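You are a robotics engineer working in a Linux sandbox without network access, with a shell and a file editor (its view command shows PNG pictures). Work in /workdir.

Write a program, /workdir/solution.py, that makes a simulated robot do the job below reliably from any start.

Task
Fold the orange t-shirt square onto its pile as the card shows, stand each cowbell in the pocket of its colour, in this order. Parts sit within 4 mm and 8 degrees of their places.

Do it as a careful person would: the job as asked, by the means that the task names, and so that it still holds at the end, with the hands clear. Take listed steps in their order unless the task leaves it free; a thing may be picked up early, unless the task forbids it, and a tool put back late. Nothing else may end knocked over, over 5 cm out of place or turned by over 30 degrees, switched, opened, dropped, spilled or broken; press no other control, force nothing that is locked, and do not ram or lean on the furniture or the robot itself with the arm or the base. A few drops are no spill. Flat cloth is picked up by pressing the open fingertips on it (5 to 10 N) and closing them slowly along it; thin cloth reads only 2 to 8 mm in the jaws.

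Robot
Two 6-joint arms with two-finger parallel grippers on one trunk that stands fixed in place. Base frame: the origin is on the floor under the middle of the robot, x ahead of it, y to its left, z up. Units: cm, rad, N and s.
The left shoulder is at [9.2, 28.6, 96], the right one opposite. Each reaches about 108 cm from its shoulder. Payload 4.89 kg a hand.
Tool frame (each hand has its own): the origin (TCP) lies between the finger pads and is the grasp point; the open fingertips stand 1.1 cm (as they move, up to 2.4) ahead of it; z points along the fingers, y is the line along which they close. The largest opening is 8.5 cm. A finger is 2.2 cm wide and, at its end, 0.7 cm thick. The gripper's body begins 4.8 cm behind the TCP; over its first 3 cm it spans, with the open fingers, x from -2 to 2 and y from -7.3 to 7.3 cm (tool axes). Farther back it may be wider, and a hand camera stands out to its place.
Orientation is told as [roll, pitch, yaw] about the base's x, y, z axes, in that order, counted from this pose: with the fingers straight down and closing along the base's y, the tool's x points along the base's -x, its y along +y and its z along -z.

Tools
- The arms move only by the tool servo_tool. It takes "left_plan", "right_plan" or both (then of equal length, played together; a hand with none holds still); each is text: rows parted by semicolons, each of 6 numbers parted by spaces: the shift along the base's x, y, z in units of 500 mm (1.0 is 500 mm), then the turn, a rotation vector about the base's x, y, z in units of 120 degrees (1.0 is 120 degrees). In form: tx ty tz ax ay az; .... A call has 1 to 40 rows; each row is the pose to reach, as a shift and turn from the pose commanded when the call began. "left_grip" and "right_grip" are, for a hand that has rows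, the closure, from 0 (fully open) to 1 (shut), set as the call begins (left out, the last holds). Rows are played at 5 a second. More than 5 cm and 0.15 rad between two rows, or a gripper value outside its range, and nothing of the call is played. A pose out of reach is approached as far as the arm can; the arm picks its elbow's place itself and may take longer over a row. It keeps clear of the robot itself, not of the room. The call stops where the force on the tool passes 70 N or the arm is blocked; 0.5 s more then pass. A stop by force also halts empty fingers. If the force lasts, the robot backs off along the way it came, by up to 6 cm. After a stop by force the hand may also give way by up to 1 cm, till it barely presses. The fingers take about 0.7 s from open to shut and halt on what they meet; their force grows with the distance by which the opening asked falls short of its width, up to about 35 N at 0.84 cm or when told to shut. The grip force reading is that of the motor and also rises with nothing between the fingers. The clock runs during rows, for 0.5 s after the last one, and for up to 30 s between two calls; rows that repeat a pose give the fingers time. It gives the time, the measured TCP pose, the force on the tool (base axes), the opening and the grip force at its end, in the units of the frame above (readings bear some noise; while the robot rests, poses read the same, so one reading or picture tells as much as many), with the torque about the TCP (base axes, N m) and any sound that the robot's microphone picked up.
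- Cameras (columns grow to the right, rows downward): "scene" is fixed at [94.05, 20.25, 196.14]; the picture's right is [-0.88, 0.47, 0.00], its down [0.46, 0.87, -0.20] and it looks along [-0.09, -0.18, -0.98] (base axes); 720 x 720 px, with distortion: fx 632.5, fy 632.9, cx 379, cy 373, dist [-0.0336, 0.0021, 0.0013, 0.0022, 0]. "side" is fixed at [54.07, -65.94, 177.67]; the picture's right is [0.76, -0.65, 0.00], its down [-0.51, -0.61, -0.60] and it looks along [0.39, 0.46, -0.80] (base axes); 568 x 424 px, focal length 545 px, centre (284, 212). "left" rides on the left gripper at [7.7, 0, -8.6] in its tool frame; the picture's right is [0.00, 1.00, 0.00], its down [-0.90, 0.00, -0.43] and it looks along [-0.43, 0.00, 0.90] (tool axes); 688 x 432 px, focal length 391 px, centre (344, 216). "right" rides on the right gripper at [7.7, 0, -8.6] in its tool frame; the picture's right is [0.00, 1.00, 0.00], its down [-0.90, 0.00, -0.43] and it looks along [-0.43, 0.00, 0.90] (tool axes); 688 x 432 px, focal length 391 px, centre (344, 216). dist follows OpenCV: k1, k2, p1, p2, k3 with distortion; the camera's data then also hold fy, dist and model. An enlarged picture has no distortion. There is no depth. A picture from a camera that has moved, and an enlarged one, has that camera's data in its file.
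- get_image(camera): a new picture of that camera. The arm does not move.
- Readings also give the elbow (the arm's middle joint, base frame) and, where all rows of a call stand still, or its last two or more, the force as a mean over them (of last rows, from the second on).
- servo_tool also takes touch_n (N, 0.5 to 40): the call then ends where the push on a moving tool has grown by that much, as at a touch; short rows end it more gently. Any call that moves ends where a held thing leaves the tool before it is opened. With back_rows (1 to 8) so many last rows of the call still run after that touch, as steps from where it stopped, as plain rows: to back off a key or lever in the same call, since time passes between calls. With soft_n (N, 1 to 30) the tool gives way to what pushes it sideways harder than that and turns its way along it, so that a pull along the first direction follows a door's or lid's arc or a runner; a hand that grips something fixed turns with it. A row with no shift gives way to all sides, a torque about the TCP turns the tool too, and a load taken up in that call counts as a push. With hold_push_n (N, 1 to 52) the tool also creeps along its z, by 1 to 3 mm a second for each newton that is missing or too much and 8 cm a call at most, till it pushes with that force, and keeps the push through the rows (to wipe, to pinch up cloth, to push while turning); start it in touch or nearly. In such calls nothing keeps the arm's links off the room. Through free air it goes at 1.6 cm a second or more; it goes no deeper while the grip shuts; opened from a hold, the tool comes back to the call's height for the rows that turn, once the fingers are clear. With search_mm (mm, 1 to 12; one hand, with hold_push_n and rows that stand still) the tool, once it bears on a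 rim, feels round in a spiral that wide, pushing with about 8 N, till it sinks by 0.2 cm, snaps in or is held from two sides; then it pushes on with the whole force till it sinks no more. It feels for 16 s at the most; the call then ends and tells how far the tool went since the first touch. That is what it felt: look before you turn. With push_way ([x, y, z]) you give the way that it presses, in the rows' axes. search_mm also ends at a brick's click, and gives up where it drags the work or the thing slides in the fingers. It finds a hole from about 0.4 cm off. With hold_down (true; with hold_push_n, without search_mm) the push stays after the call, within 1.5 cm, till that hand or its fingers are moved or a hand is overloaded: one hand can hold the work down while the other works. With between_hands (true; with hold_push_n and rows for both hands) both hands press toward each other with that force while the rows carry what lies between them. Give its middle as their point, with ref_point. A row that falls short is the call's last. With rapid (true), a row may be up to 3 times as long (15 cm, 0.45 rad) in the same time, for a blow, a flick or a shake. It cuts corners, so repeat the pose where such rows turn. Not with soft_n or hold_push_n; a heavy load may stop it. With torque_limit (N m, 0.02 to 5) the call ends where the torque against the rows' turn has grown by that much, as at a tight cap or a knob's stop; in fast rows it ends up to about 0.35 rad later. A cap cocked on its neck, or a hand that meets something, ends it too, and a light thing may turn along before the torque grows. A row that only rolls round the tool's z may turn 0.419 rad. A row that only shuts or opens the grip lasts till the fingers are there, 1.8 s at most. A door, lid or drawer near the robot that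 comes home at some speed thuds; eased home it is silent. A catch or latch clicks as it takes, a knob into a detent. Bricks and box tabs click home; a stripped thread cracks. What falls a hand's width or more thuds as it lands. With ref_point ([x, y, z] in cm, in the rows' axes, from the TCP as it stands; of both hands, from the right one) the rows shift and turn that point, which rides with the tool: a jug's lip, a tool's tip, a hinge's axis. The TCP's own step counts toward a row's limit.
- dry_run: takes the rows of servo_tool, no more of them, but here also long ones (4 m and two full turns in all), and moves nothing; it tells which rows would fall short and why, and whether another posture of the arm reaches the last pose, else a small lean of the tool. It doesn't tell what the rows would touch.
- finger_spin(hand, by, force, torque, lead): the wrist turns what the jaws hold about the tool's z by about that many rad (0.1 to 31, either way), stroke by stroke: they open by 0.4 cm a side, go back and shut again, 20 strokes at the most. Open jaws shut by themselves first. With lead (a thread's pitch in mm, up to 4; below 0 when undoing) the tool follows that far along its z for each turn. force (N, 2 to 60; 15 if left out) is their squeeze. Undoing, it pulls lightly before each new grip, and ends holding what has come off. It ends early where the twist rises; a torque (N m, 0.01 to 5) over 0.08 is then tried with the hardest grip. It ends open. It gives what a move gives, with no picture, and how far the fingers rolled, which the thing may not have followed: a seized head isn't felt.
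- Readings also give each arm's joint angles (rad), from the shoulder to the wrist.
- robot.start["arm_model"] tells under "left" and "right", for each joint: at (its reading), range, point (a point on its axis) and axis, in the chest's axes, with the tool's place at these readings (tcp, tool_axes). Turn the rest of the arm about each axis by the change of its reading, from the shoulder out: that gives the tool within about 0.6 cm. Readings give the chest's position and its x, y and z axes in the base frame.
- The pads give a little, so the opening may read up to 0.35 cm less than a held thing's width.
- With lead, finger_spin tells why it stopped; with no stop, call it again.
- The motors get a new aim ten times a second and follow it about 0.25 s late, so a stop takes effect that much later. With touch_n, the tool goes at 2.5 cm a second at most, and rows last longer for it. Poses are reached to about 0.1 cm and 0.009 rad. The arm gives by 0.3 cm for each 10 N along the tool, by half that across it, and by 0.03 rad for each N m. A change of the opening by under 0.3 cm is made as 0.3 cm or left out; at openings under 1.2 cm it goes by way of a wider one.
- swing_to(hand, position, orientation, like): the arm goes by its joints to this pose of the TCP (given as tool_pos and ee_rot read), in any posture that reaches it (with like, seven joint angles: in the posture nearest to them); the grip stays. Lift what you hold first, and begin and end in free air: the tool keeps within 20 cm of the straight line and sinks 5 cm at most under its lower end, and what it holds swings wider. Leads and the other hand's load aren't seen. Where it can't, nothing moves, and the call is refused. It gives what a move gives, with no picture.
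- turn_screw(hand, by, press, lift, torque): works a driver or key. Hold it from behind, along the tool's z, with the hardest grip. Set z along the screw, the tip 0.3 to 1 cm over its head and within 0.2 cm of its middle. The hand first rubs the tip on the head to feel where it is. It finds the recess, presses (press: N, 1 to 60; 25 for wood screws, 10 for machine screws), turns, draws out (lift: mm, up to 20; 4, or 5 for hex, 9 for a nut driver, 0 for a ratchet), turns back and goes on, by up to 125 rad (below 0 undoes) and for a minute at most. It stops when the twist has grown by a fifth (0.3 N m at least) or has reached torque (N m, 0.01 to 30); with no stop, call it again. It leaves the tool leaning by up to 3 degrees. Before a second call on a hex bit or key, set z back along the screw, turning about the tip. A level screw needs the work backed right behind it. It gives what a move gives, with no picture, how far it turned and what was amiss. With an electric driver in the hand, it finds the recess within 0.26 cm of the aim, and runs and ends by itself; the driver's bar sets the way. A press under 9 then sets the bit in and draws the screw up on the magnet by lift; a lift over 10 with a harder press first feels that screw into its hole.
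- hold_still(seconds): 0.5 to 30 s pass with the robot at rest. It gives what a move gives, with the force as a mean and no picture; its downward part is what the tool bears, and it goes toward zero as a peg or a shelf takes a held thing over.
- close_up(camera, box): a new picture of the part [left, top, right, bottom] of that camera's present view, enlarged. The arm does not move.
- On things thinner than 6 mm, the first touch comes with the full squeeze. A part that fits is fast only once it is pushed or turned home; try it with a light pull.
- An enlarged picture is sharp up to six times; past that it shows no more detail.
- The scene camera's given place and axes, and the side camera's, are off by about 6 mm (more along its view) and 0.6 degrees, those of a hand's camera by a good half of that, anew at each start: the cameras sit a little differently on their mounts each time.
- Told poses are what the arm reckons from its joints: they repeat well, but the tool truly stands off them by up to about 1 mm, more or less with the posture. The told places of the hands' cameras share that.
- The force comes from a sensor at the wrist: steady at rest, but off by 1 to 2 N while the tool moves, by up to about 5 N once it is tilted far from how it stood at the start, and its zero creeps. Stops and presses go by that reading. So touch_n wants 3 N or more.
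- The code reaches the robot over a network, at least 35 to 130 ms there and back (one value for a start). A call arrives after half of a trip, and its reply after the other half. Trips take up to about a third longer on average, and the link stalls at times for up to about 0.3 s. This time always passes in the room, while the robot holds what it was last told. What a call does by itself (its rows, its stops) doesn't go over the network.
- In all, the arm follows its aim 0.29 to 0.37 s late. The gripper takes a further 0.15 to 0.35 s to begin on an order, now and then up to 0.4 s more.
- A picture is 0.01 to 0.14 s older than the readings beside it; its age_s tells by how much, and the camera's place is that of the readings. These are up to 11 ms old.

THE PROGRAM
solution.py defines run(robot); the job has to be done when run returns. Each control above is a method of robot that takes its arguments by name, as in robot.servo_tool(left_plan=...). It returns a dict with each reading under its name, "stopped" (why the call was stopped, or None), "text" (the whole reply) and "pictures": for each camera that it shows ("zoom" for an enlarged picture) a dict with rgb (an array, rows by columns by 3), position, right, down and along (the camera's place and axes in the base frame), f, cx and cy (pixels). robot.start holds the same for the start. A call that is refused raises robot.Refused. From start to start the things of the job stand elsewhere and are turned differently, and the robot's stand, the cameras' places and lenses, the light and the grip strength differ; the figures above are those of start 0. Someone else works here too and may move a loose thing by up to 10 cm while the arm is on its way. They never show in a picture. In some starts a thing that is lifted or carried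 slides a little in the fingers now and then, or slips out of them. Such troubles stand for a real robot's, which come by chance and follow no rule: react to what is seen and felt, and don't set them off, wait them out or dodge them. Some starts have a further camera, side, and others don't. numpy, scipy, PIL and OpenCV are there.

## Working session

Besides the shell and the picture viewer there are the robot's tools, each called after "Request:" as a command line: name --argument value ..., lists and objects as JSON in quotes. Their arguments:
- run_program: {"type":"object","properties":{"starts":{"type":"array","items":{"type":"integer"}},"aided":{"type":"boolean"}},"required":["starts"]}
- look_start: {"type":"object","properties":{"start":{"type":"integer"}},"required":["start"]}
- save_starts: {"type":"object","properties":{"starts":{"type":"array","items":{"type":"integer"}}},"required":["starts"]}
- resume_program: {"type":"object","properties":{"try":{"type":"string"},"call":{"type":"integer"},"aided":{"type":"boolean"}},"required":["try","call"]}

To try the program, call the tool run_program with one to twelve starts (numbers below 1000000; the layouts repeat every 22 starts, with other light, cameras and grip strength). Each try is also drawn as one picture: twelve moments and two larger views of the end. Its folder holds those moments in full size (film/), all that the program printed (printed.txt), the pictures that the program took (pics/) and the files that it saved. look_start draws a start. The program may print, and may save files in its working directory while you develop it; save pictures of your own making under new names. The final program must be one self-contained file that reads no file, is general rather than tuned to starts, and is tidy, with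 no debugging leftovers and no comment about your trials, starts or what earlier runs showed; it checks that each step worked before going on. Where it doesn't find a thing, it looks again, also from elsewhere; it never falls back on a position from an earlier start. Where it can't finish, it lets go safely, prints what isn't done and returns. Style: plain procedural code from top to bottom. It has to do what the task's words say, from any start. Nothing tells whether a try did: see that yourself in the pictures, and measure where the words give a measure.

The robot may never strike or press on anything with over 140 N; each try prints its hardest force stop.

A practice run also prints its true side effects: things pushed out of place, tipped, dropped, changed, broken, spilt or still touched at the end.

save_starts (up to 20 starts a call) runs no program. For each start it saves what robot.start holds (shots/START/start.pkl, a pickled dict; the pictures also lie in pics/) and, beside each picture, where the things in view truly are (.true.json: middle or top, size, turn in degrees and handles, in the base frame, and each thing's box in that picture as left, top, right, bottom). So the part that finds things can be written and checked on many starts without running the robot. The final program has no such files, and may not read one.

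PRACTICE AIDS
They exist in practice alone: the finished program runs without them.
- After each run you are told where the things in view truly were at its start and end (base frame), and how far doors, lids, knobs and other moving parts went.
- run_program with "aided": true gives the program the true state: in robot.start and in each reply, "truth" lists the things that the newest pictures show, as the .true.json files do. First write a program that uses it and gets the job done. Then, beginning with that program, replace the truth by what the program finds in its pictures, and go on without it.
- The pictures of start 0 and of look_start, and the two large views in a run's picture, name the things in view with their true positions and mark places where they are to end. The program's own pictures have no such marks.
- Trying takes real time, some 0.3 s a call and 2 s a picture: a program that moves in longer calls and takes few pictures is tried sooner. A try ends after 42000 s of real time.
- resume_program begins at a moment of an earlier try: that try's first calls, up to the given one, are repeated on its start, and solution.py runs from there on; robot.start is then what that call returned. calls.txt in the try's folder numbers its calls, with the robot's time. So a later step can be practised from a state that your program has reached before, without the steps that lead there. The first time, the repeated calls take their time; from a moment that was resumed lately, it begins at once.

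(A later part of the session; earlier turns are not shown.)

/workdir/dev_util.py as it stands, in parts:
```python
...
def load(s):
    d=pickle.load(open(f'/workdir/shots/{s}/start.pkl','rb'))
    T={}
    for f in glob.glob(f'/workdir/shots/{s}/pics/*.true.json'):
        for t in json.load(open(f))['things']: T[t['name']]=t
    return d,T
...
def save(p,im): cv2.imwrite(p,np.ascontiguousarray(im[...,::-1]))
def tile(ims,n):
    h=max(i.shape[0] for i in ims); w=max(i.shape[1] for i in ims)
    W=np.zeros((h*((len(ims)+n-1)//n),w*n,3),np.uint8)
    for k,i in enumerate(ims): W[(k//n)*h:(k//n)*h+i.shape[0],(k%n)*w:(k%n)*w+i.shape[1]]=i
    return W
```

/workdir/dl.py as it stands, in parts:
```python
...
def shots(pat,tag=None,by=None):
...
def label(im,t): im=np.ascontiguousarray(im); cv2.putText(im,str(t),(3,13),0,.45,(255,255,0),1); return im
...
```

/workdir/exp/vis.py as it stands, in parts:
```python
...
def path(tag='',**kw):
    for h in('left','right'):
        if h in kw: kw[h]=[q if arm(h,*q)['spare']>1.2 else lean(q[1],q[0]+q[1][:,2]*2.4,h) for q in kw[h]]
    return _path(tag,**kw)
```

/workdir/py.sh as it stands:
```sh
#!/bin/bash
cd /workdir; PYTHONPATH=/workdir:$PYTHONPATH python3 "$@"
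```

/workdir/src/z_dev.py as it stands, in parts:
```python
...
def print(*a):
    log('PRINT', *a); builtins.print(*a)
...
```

```bash
cd /workdir && grep -n -E 'silver|CARRIED|SURVEY' runs/018_start1647*/log.txt | cut -c1-190 | head -40; sed -n 250,264p runs/018_start1647*/log.txt | cut -c1-170; cat > tmp/hv.py <<'E'
import sys; sys.path.insert(0,'/workdir')
from dl import *
ims=[]
for pat,ns in (('018_start1647*',range(235,270)),('018_start1628*',range(0,999))):
  for s in shots(pat):
    if s['n'] in ns and ('held' in s['by'] or 'pick_bell' in s['by'] or 'check' in s['by']) and (s['start']==1647 or 'held' in s['by']):
        ims.append(label(s['shot']['rgb'][60:,150:540],'%d %d %s'%(s['start'],s['n'],s['by'][:12])))
save('/workdir/tmp/a.jpg',tile(ims[:15],5))
E
./py.sh tmp/hv.py
```

```text
2:SURVEY board [17.28, -27.38] 177.0 gre[8.1, -16.1] gol[24.1, -6.1] sil[6.3, -7.5] blu[3.8, -30.4] red[5.2, -37.3] seated 0
16:CARRIED blue True {}
19:SURVEY board [17.28, -27.35] 177.0 gre[8.1, -16.1] gol[24.1, -6.2] sil[6.3, -7.5] blu[4.2, -12.6] red[5.2, -37.3] seated 0
32:CARRIED red True {}
35:SURVEY board [17.28, -27.38] 177.0 gre[8.1, -16.0] gol[24.1, -6.1] sil[6.3, -7.5] blu[4.2, -12.7] red[32.9, -6.5] seated 0
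45:SURVEY board [22.88, -12.42] 255.32 gre[8.1, -16.1] gol[24.1, -6.2] sil[6.3, -7.6] blu[4.2, -12.6] red[32.9, -6.6] seated 0
136:SURVEY board [22.88, -12.39] 255.32 gre[8.1, -16.0] gol[24.1, -6.1] sil[6.3, -7.5] blu[4.2, -12.7] red[32.9, -6.5] seated 0
146:SURVEY board [17.51, -27.18] 178.32 gre[8.1, -16.1] gol[24.1, -6.2] sil[6.3, -7.6] blu[4.2, -12.7] red[32.8, -6.6] seated 0
160:CARRIED gold True {'into_pocket': True}
162:SURVEY board [17.52, -27.15] 178.32 gol[17.8, -16.4] gre[8.1, -16.1] sil[6.3, -7.5] blu[4.2, -12.7] red[32.9, -6.4] seated 1
167:PICK silver ('left', 0, 2.5, [17.7, -21.8])
171:CARRIED silver False {'into_pocket': True}
173:SURVEY board [17.55, -27.17] 178.32 gol[17.9, -16.4] gre[8.1, -16.1] sil[1.2, -8.5] LYING blu[4.2, -12.7] red[33.0, -6.5] seated 1
187:CARRIED red True {'into_pocket': True}
189:SURVEY board [17.55, -27.17] 178.32 gol[17.9, -16.4] red[17.5, -27.2] gre[8.1, -16.0] sil[1.2, -8.4] LYING blu[4.2, -12.7] seated 2
223:CARRIED green True {'into_pocket': True}
225:SURVEY board [17.53, -27.17] 178.32 gre[17.4, -32.6] gol[17.8, -16.4] red[17.5, -27.2] sil[1.2, -8.4] LYING blu[4.1, -12.7] seated 3
239:CARRIED blue True {'into_pocket': True}
241:SURVEY board [17.53, -27.15] 178.48 gre[17.4, -32.6] gol[17.8, -16.4] blu[17.2, -37.9] red[17.5, -27.2] sil[1.2, -8.4] LYING seated 4
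246:PICK silver ('left', 38, 3.6, [7.0, -26.5])
253:CARRIED silver True {}
254:ASIDE silver True
256:SURVEY board [17.56, -27.17] 178.32 gre[17.4, -32.6] gol[17.9, -16.4] blu[17.2, -38.0] red[17.6, -27.2] sil[7.2, -26.3] seated 4
261:PICK silver ('left', 0, 2.5, [17.7, -21.8])
265:CARRIED silver False {'into_pocket': True}
270:SURVEY board [17.53, -27.14] 178.32 gre[17.4, -32.5] gol[17.8, -16.3] blu[17.2, -37.9] red[17.5, -27.1] sil[5.3, -18.4] seated 4
275:PICK silver ('left', 0, 2.5, [17.7, -21.7])
277:HELD silver fit-exp [1.69, -0.0, -0.55] swing 24.0 true-exp [1.23, -0.08, 1.29] tilt 97 true-fit [0.72, -0.08, 1.59] board true-fit [-0.09, -0.07, 0.0]
284:CARRIED silver True {'into_pocket': True}
294:SURVEY board [17.52, -27.15] 178.48 blu[17.2, -37.9] gre[17.4, -32.5] gol[17.8, -16.4] red[17.5, -27.1] sil[17.4, -21.8] LYING seated 4
299:DRAGBELL silver True
300:ASIDE silver True
308:SURVEY board [17.55, -27.13] 178.48 blu[17.3, -37.9] gre[17.4, -32.5] gol[17.8, -16.3] red[17.6, -27.1] sil[16.8, -21.8] LYING seated 4
313:DRAGBELL silver True
314:ASIDE silver True
322:SURVEY board [17.52, -27.15] 178.48 blu[17.2, -37.9] gre[17.4, -32.5] gol[17.8, -16.4] red[17.5, -27.1] sil[16.9, -21.8] LYING seated 4
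327:DRAGBELL silver True
328:ASIDE silver True
336:SURVEY board [17.53, -27.15] 178.48 blu[17.2, -37.9] gre[17.4, -32.6] gol[17.8, -16.4] red[17.5, -27.2] sil[17.0, -21.8] LYING seated 4
341:DRAGBELL silver True
LOWER 0.02
234 set_fingers<let_go_of_bell<carry_bell t=520.5 real=5115   | l [7.0, -26.6, 2.5] F[4.3, -0.1, -0.1] w4.67 g0
235 let_go_of_bell<carry_bell<set_aside t=522.3 real=5119   | l [2.8, -27.4, 17.1] F[4.5, 0.0, -0.9] w4.67 g0
CARRIED silver True {}
ASIDE silver True
236 travel<look<survey t=529.6 real=5134   | l [7.1, -24.0, 41.7] F[0.3, -0.1, -0.1] w8.48 g0 | r [-18.4, -85.5, 28.3] F[0.7, 0.0, 0.1] w8.51 g0
SURVEY board [17.56, -27.17] 178.32 gre[17.4, -32.6] gol[17.9, -16.4] blu[17.2, -38.0] red[17.6, -27.2] sil[7.2, -26.3] seated 4
238 travel<pick_bell<carry_bell t=533.7 real=5143   | l [7.1, -26.3, 11.0] F[0.4, 0.4, 0.4] w8.48 g0 | r [-18.4, -85.5, 28.3] F[0.6, 0.4, 0.1] w8.51 g0
240 pick_bell<carry_bell<seat_bells t=535.4 real=5151   | l [7.1, -26.6, 7.9] F[-0.1, 0.5, 0.4] w4.48 g0
241 pick_bell<carry_bell<seat_bells t=538.6 real=5157   | l [7.1, -26.6, 1.9] F[0.6, 0.4, 0.3] w4.48 g0
242 set_fingers<pick_bell<carry_bell t=540.7 real=5162   | l [7.1, -26.6, 1.7] F[0.6, 0.4, 0.2] w2.37 g42
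PICK silver ('left', 0, 2.5, [17.7, -21.8])
243 carry_bell<seat_bells t=542.1 real=5165 STOP stopped in row 5 (left hand): the held thing left   | l [9.0, -25.7, 10.5] F[0.3, 0.1, 0.4] w0.00 g33
244 set_fingers<let_go_of_bell<carry_bell t=544.0 real=5168   | l [9.0, -25.7, 10.6] F[0.1, 0.1, -0.1] w3.58 g0
245 let_go_of_bell<carry_bell<seat_bells t=545.3 real=5172   | l [9.0, -25.7, 17.1] F[0.2, 0.2, -0.4] w3.58 g0
```

View /workdir/tmp/a.jpg

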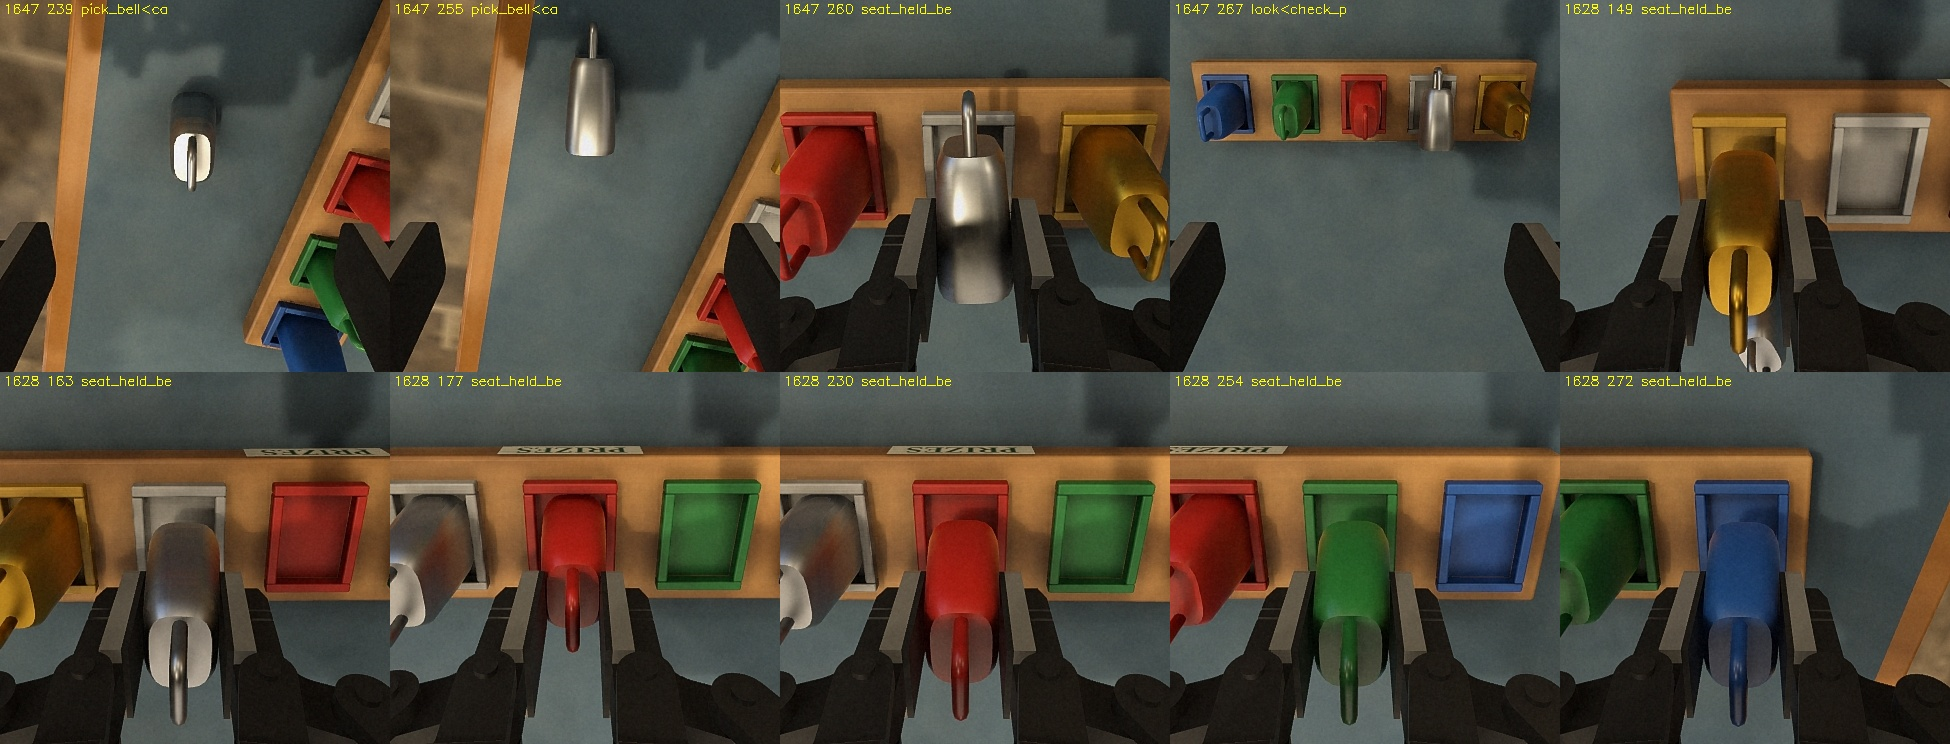

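```bash
cd /workdir && for d in runs/01[4-8]*; do n=$(grep -c CARRIED $d/log.txt); [ $n -gt 0 ] && echo -n "$(basename $d | sed 's/start//'):$n " ; done; echo; grep -H -B1 -E 'carry_bell.*held thing' runs/01[4-8]*/log.txt | cut -c6-200; grep -H -A6 -E 'carry_bell.*held thing' runs/01[4-8]*/log.txt | grep SURVEY | cut -c6-170;  grep -n -A8 'HELD red fit-exp \[0.0, 0.0, 0.0\] swing 0.0 true-exp \[0.14' runs/018_start1628*/log.txt | cut -c1-170; grep -n -B3 'HELD red fit-exp \[0.0, 0.0, 0.0\] swing 0.0 true-exp \[0.14' runs/018_start1628*/log.txt | cut -c1-170
```

```text
014_1205:29 015_1320:2 015_1343:3 015_1366:7 015_1390:2 015_1413:2 015_1436:2 015_1460:2 015_1508:1 015_1533:25 015_1559:4 015_1575:4 016_1584:9 016_1585:9 016_1587:22 016_1588:2 016_1589:7 016_1591:2 016_1592:7 016_1593:4 016_1597:4 016_1601:5 016_1602:7 016_1604:10 018_1628:9 018_1629:9 018_1630:2 018_1631:9 018_1632:7 018_1633:7 018_1635:7 018_1636:2 018_1641:10 018_1645:11 018_1647:10 
016_start1587/log.txt-PICK silver ('left', 0, 2.5, [23.4, -28.9])
016_start1587/log.txt:211 carry_bell<seat_bells t=483.2 real=4640 STOP stopped in row 7 (left hand): the held thing left   | l [38.7, -34.6, 10.7] F[-0.1, 1.1, 0.3] w0.00 g18

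016_start1587/log.txt-PICK blue ('left', 0, 2.5, [19.9, -13.1])
016_start1587/log.txt:271 carry_bell<seat_bells t=605.9 real=4997 STOP stopped in row 12 (left hand): the held thing left ['heard: thud'] | l [33.1, -17.4, 10.9] F[-0.8, 0.1, 0.4] w0.00 g23

016_start1587/log.txt-PICK blue ('left', 37, 3.6, [32.5, -22.0])
016_start1587/log.txt:342 carry_bell<set_aside<seat_bells t=771.5 real=5424 STOP stopped in row 4 (left hand): the held thing left   | l [32.9, -22.5, 5.0] F[1.5, -1.9, -0.8] w0.80 g2

016_start1587/log.txt-PICK blue ('left', 50, 3.6, [32.5, -22.0])
016_start1587/log.txt:376 carry_bell<set_aside<seat_bells t=847.6 real=5655 STOP stopped in row 19 (left hand): the held thing left  | l [32.6, -22.1, 8.3] F[2.0, -2.6, -1.2] w0.00 g24

016_start1587/log.txt-PICK blue ('left', 50, 3.6, [32.5, -22.0])
016_start1587/log.txt:386 carry_bell<set_aside<seat_bells t=871.9 real=5729 STOP stopped in row 28 (left hand): the held thing left  | l [32.5, -22.0, 4.6] F[-0.6, 1.8, 3.0] w0.00 g25

016_start1604/log.txt-PICK blue ('left', 0, 2.5, [16.0, -11.0])
016_start1604/log.txt:191 carry_bell<seat_bells t=448.8 real=4622 STOP stopped in row 5 (left hand): the held thing left   | l [6.4, -13.8, 9.4] F[-0.7, 0.3, -0.2] w0.00 g18

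018_start1628/log.txt-PICK green ('left', 0, 2.5, [13.1, -15.9])
018_start1628/log.txt:243 carry_bell<seat_bells t=479.5 real=5236 STOP stopped in row 8 (left hand): the held thing left   | l [7.8, -18.7, 9.4] F[0.6, -0.1, 0.0] w0.00 g22

018_start1645/log.txt-PICK green ('left', 0, 2.5, [14.5, -11.0])
018_start1645/log.txt:244 carry_bell<seat_bells t=566.9 real=5034 STOP stopped in row 16 (left hand): the held thing left  | l [17.3, -12.1, 9.4] F[-0.7, 0.2, -0.5] w0.00 g17

018_start1647/log.txt-PICK silver ('left', 0, 2.5, [17.7, -21.8])
018_start1647/log.txt:163 carry_bell<seat_bells t=387.6 real=4796 STOP stopped in row 6 (left hand): the held thing left   | l [7.5, -9.2, 10.8] F[0.2, 0.4, 0.2] w0.00 g30

018_start1647/log.txt-PICK silver ('left', 0, 2.5, [17.7, -21.8])
018_start1647/log.txt:243 carry_bell<seat_bells t=542.1 real=5165 STOP stopped in row 5 (left hand): the held thing left   | l [9.0, -25.7, 10.5] F[0.3, 0.1, 0.4] w0.00 g33
016_start1587/log.txt-SURVEY board [22.28, -23.6] 12.68 gol[24.7, -34.1] sil[41.6, -35.4] gre[22.3, -5.5] red[41.5, -43.1] blu[52.0, -23.5] seated 1
016_start1587/log.txt-SURVEY board [22.28, -23.6] 12.48 sil[23.4, -28.9] red[22.3, -23.6] gol[24.6, -34.1] gre[21.1, -18.3] blu[33.6, -25.4] LYING seated 4
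016_start1587/log.txt-SURVEY board [22.28, -23.6] 12.68 sil[23.5, -28.9] red[22.3, -23.6] gol[24.7, -34.1] gre[21.1, -18.3] blu[32.1, -22.1] LYING seated 4
016_start1587/log.txt-SURVEY board [22.25, -23.63] 12.48 sil[23.4, -28.9] red[22.2, -23.6] gol[24.6, -34.2] gre[21.1, -18.4] blu[34.4, -23.6] LYING seated 4
016_start1587/log.txt-SURVEY board [22.31, -23.65] 12.8 sil[23.5, -28.9] red[22.3, -23.6] gol[24.7, -34.2] gre[21.1, -18.4] blu[31.9, -21.6] seated 4
016_start1604/log.txt-SURVEY board [16.28, -21.75] 1.2 sil[16.4, -27.2] red[16.3, -21.8] gol[16.5, -32.5] gre[16.2, -16.4] blu[9.5, -17.5] LYING seated 4
018_start1628/log.txt-SURVEY board [14.05, -21.22] 10.0 red[14.0, -21.2] gol[15.9, -31.9] sil[15.0, -26.5] gre[5.3, -19.5] blu[25.9, -3.9] seated 3
018_start1645/log.txt-SURVEY board [14.58, -16.48] 1.12 sil[14.7, -21.9] gol[14.8, -27.3] red[14.6, -16.5] gre[23.9, -14.8] blu[3.9, -5.5] seated 3
018_start1647/log.txt-SURVEY board [17.55, -27.17] 178.32 gol[17.9, -16.4] gre[8.1, -16.1] sil[1.2, -8.5] LYING blu[4.2, -12.7] red[33.0, -6.5] seated 1
184:HELD red fit-exp [0.0, 0.0, 0.0] swing 0.0 true-exp [0.14, -0.07, 2.22] tilt 1 true-fit [0.14, -0.07, 2.22] board true-fit [-0.07, -0.06, 0.0]
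185-178 seat_held_bell<carry_bell<seat_bells t=392.4 real=4962   | l [13.9, -21.4, 5.8] F[0.2, 1.7, 24.8] w1.80 g28
186-179 lower_bell<seat_held_bell<carry_bell t=393.3 real=4965   | l [13.9, -21.4, 5.8] F[0.1, 1.8, 26.6] w1.80 g28
187-180 lower_bell<seat_held_bell<carry_bell t=394.4 real=4968 STOP stopped in row 3 (left hand): the force on the too  | l [13.9, -21.4, 5.8] F[1.4, 0.7, 2.9] w1.80 g28
188-LOWER 2.33
189-181 seat_held_bell<carry_bell<seat_bells t=395.4 real=4971   | l [13.6, -21.4, 6.3] F[1.3, -0.1, -0.4] w0.39 g24
190-182 seat_held_bell<carry_bell<seat_bells t=396.7 real=4975   | l [13.7, -21.5, 6.2] F[0.8, 5.0, 28.9] w0.39 g24
191-183 lower_bell<seat_held_bell<carry_bell t=397.6 real=4980   | l [13.7, -21.5, 6.1] F[-0.4, 4.9, 31.4] w0.39 g24
192-LOWER 2.65
181-175 set_fingers<pick_bell<carry_bell t=387.2 real=4947   | l [3.9, -29.5, 1.7] F[0.8, 0.2, 0.4] w2.37 g28
182-PICK red ('left', 0, 2.5, [13.9, -21.2])
183-176 carry_bell<seat_bells t=390.5 real=4955   | l [13.8, -21.3, 5.8] F[-1.0, -1.1, 3.7] w1.83 g28
184:HELD red fit-exp [0.0, 0.0, 0.0] swing 0.0 true-exp [0.14, -0.07, 2.22] tilt 1 true-fit [0.14, -0.07, 2.22] board true-fit [-0.07, -0.06, 0.0]
```

```bash
cd /workdir && cat > tmp/moved.py <<'E'
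import sys; sys.path.insert(0,'/workdir')
from dl import *
import itertools
last={}
for d in sorted(glob.glob('/workdir/runs/01[2-8]*')):
    if not os.path.exists(d+'/shots.pkl'): continue
    S=pickle.load(open(d+'/shots.pkl','rb')); prev={}; out=[]
    for s in S[:4]:
        for n,t in s['truth'].items():
            c=np.array(t['centre'][:2])
            if n in prev and np.linalg.norm(c-prev[n])>.6 and s['n']<9: out.append('%s %.1f @%d'%(n,np.linalg.norm(c-prev[n]),s['n']))
            prev[n]=c
    if out: print(os.path.basename(d),out)
E
./py.sh tmp/moved.py; grep -l -i 'someone\|moved by' runs/01*/printed.txt | head
```

```text
(no output)
```

```bash
cd /workdir && cat > tmp/pk.py <<'E'
import sys; sys.path.insert(0,'/workdir')
from dl import *
ims=[]; seen=set()
for s in shots(sys.argv[1],tag='peek'):
    if s['start'] in seen and len(sys.argv)<3: continue
    seen.add(s['start']); t=s['truth'].get('orange t-shirt',{})
    ims.append(label(s['shot']['rgb'][:300,120:570],'%d %s top %.1f'%(s['start'],t.get('size'),t['centre'][2]+t['size'][2]/2-74)))
save('/workdir/tmp/a.jpg',tile(ims[:24],4))
E
./py.sh tmp/pk.py '018*'; grep -h END runs/018_start1629*/log.txt | cut -c1-600
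```

```text
END pile0 [16.7, -86.5, 1.0] -6 pile1 [15.7, -86.6, 3.1] -4 {'centre': [16.8, -94.7, 4.2], 'corners': [[6.5, -98.7, 2.0], [25.9, -102.9, 1.8], [28.1, -87.4, 6.9], [10.2, -86.5, 6.5]], 'top_z': 83.9, 'own_corners': [[27.4, -88.9, 4.4], [27.6, -98.0, 2.1], [18.6, -95.9, 4.7], [18.7, -93.3, 5.7]], 'lies_open': 0.2, 'neck': [26.7, -98.2, 3.6]}Traceback (most recent call last):
  File "/workdir/tmp/pk.py", line 7, in <module>
    ims.append(label(s['shot']['rgb'][:300,120:570],'%d %s top %.1f'%(s['start'],t.get('size'),t['centre'][2]+t['size'][2]/2-74)))
                                                                                                              ~^^^^^^^^
KeyError: 'size'
```

View /workdir/tmp/a.jpg

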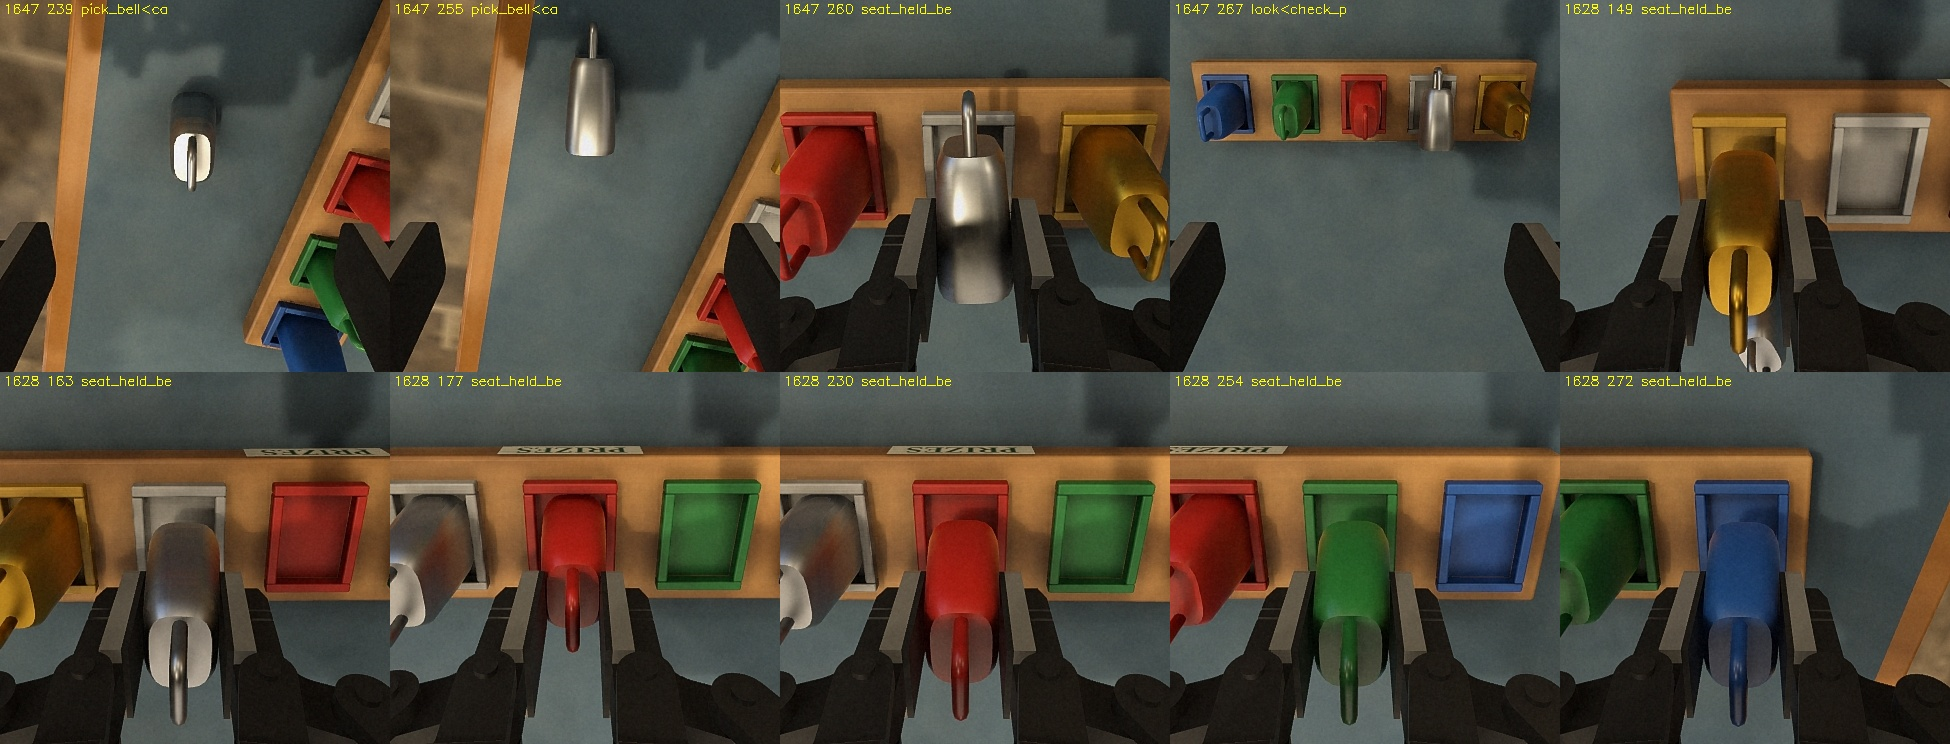

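```bash
cd /workdir && sed -i "s/'%d %s top %.1f'%(s\['start'\],t.get('size'),t\['centre'\]\[2\]+t\['size'\]\[2\]\/2-74)/'%d top %.1f'%(s['start'],t['top_z']-74)/" tmp/pk.py && ./py.sh tmp/pk.py '018*'
```

```text
(no output)
```

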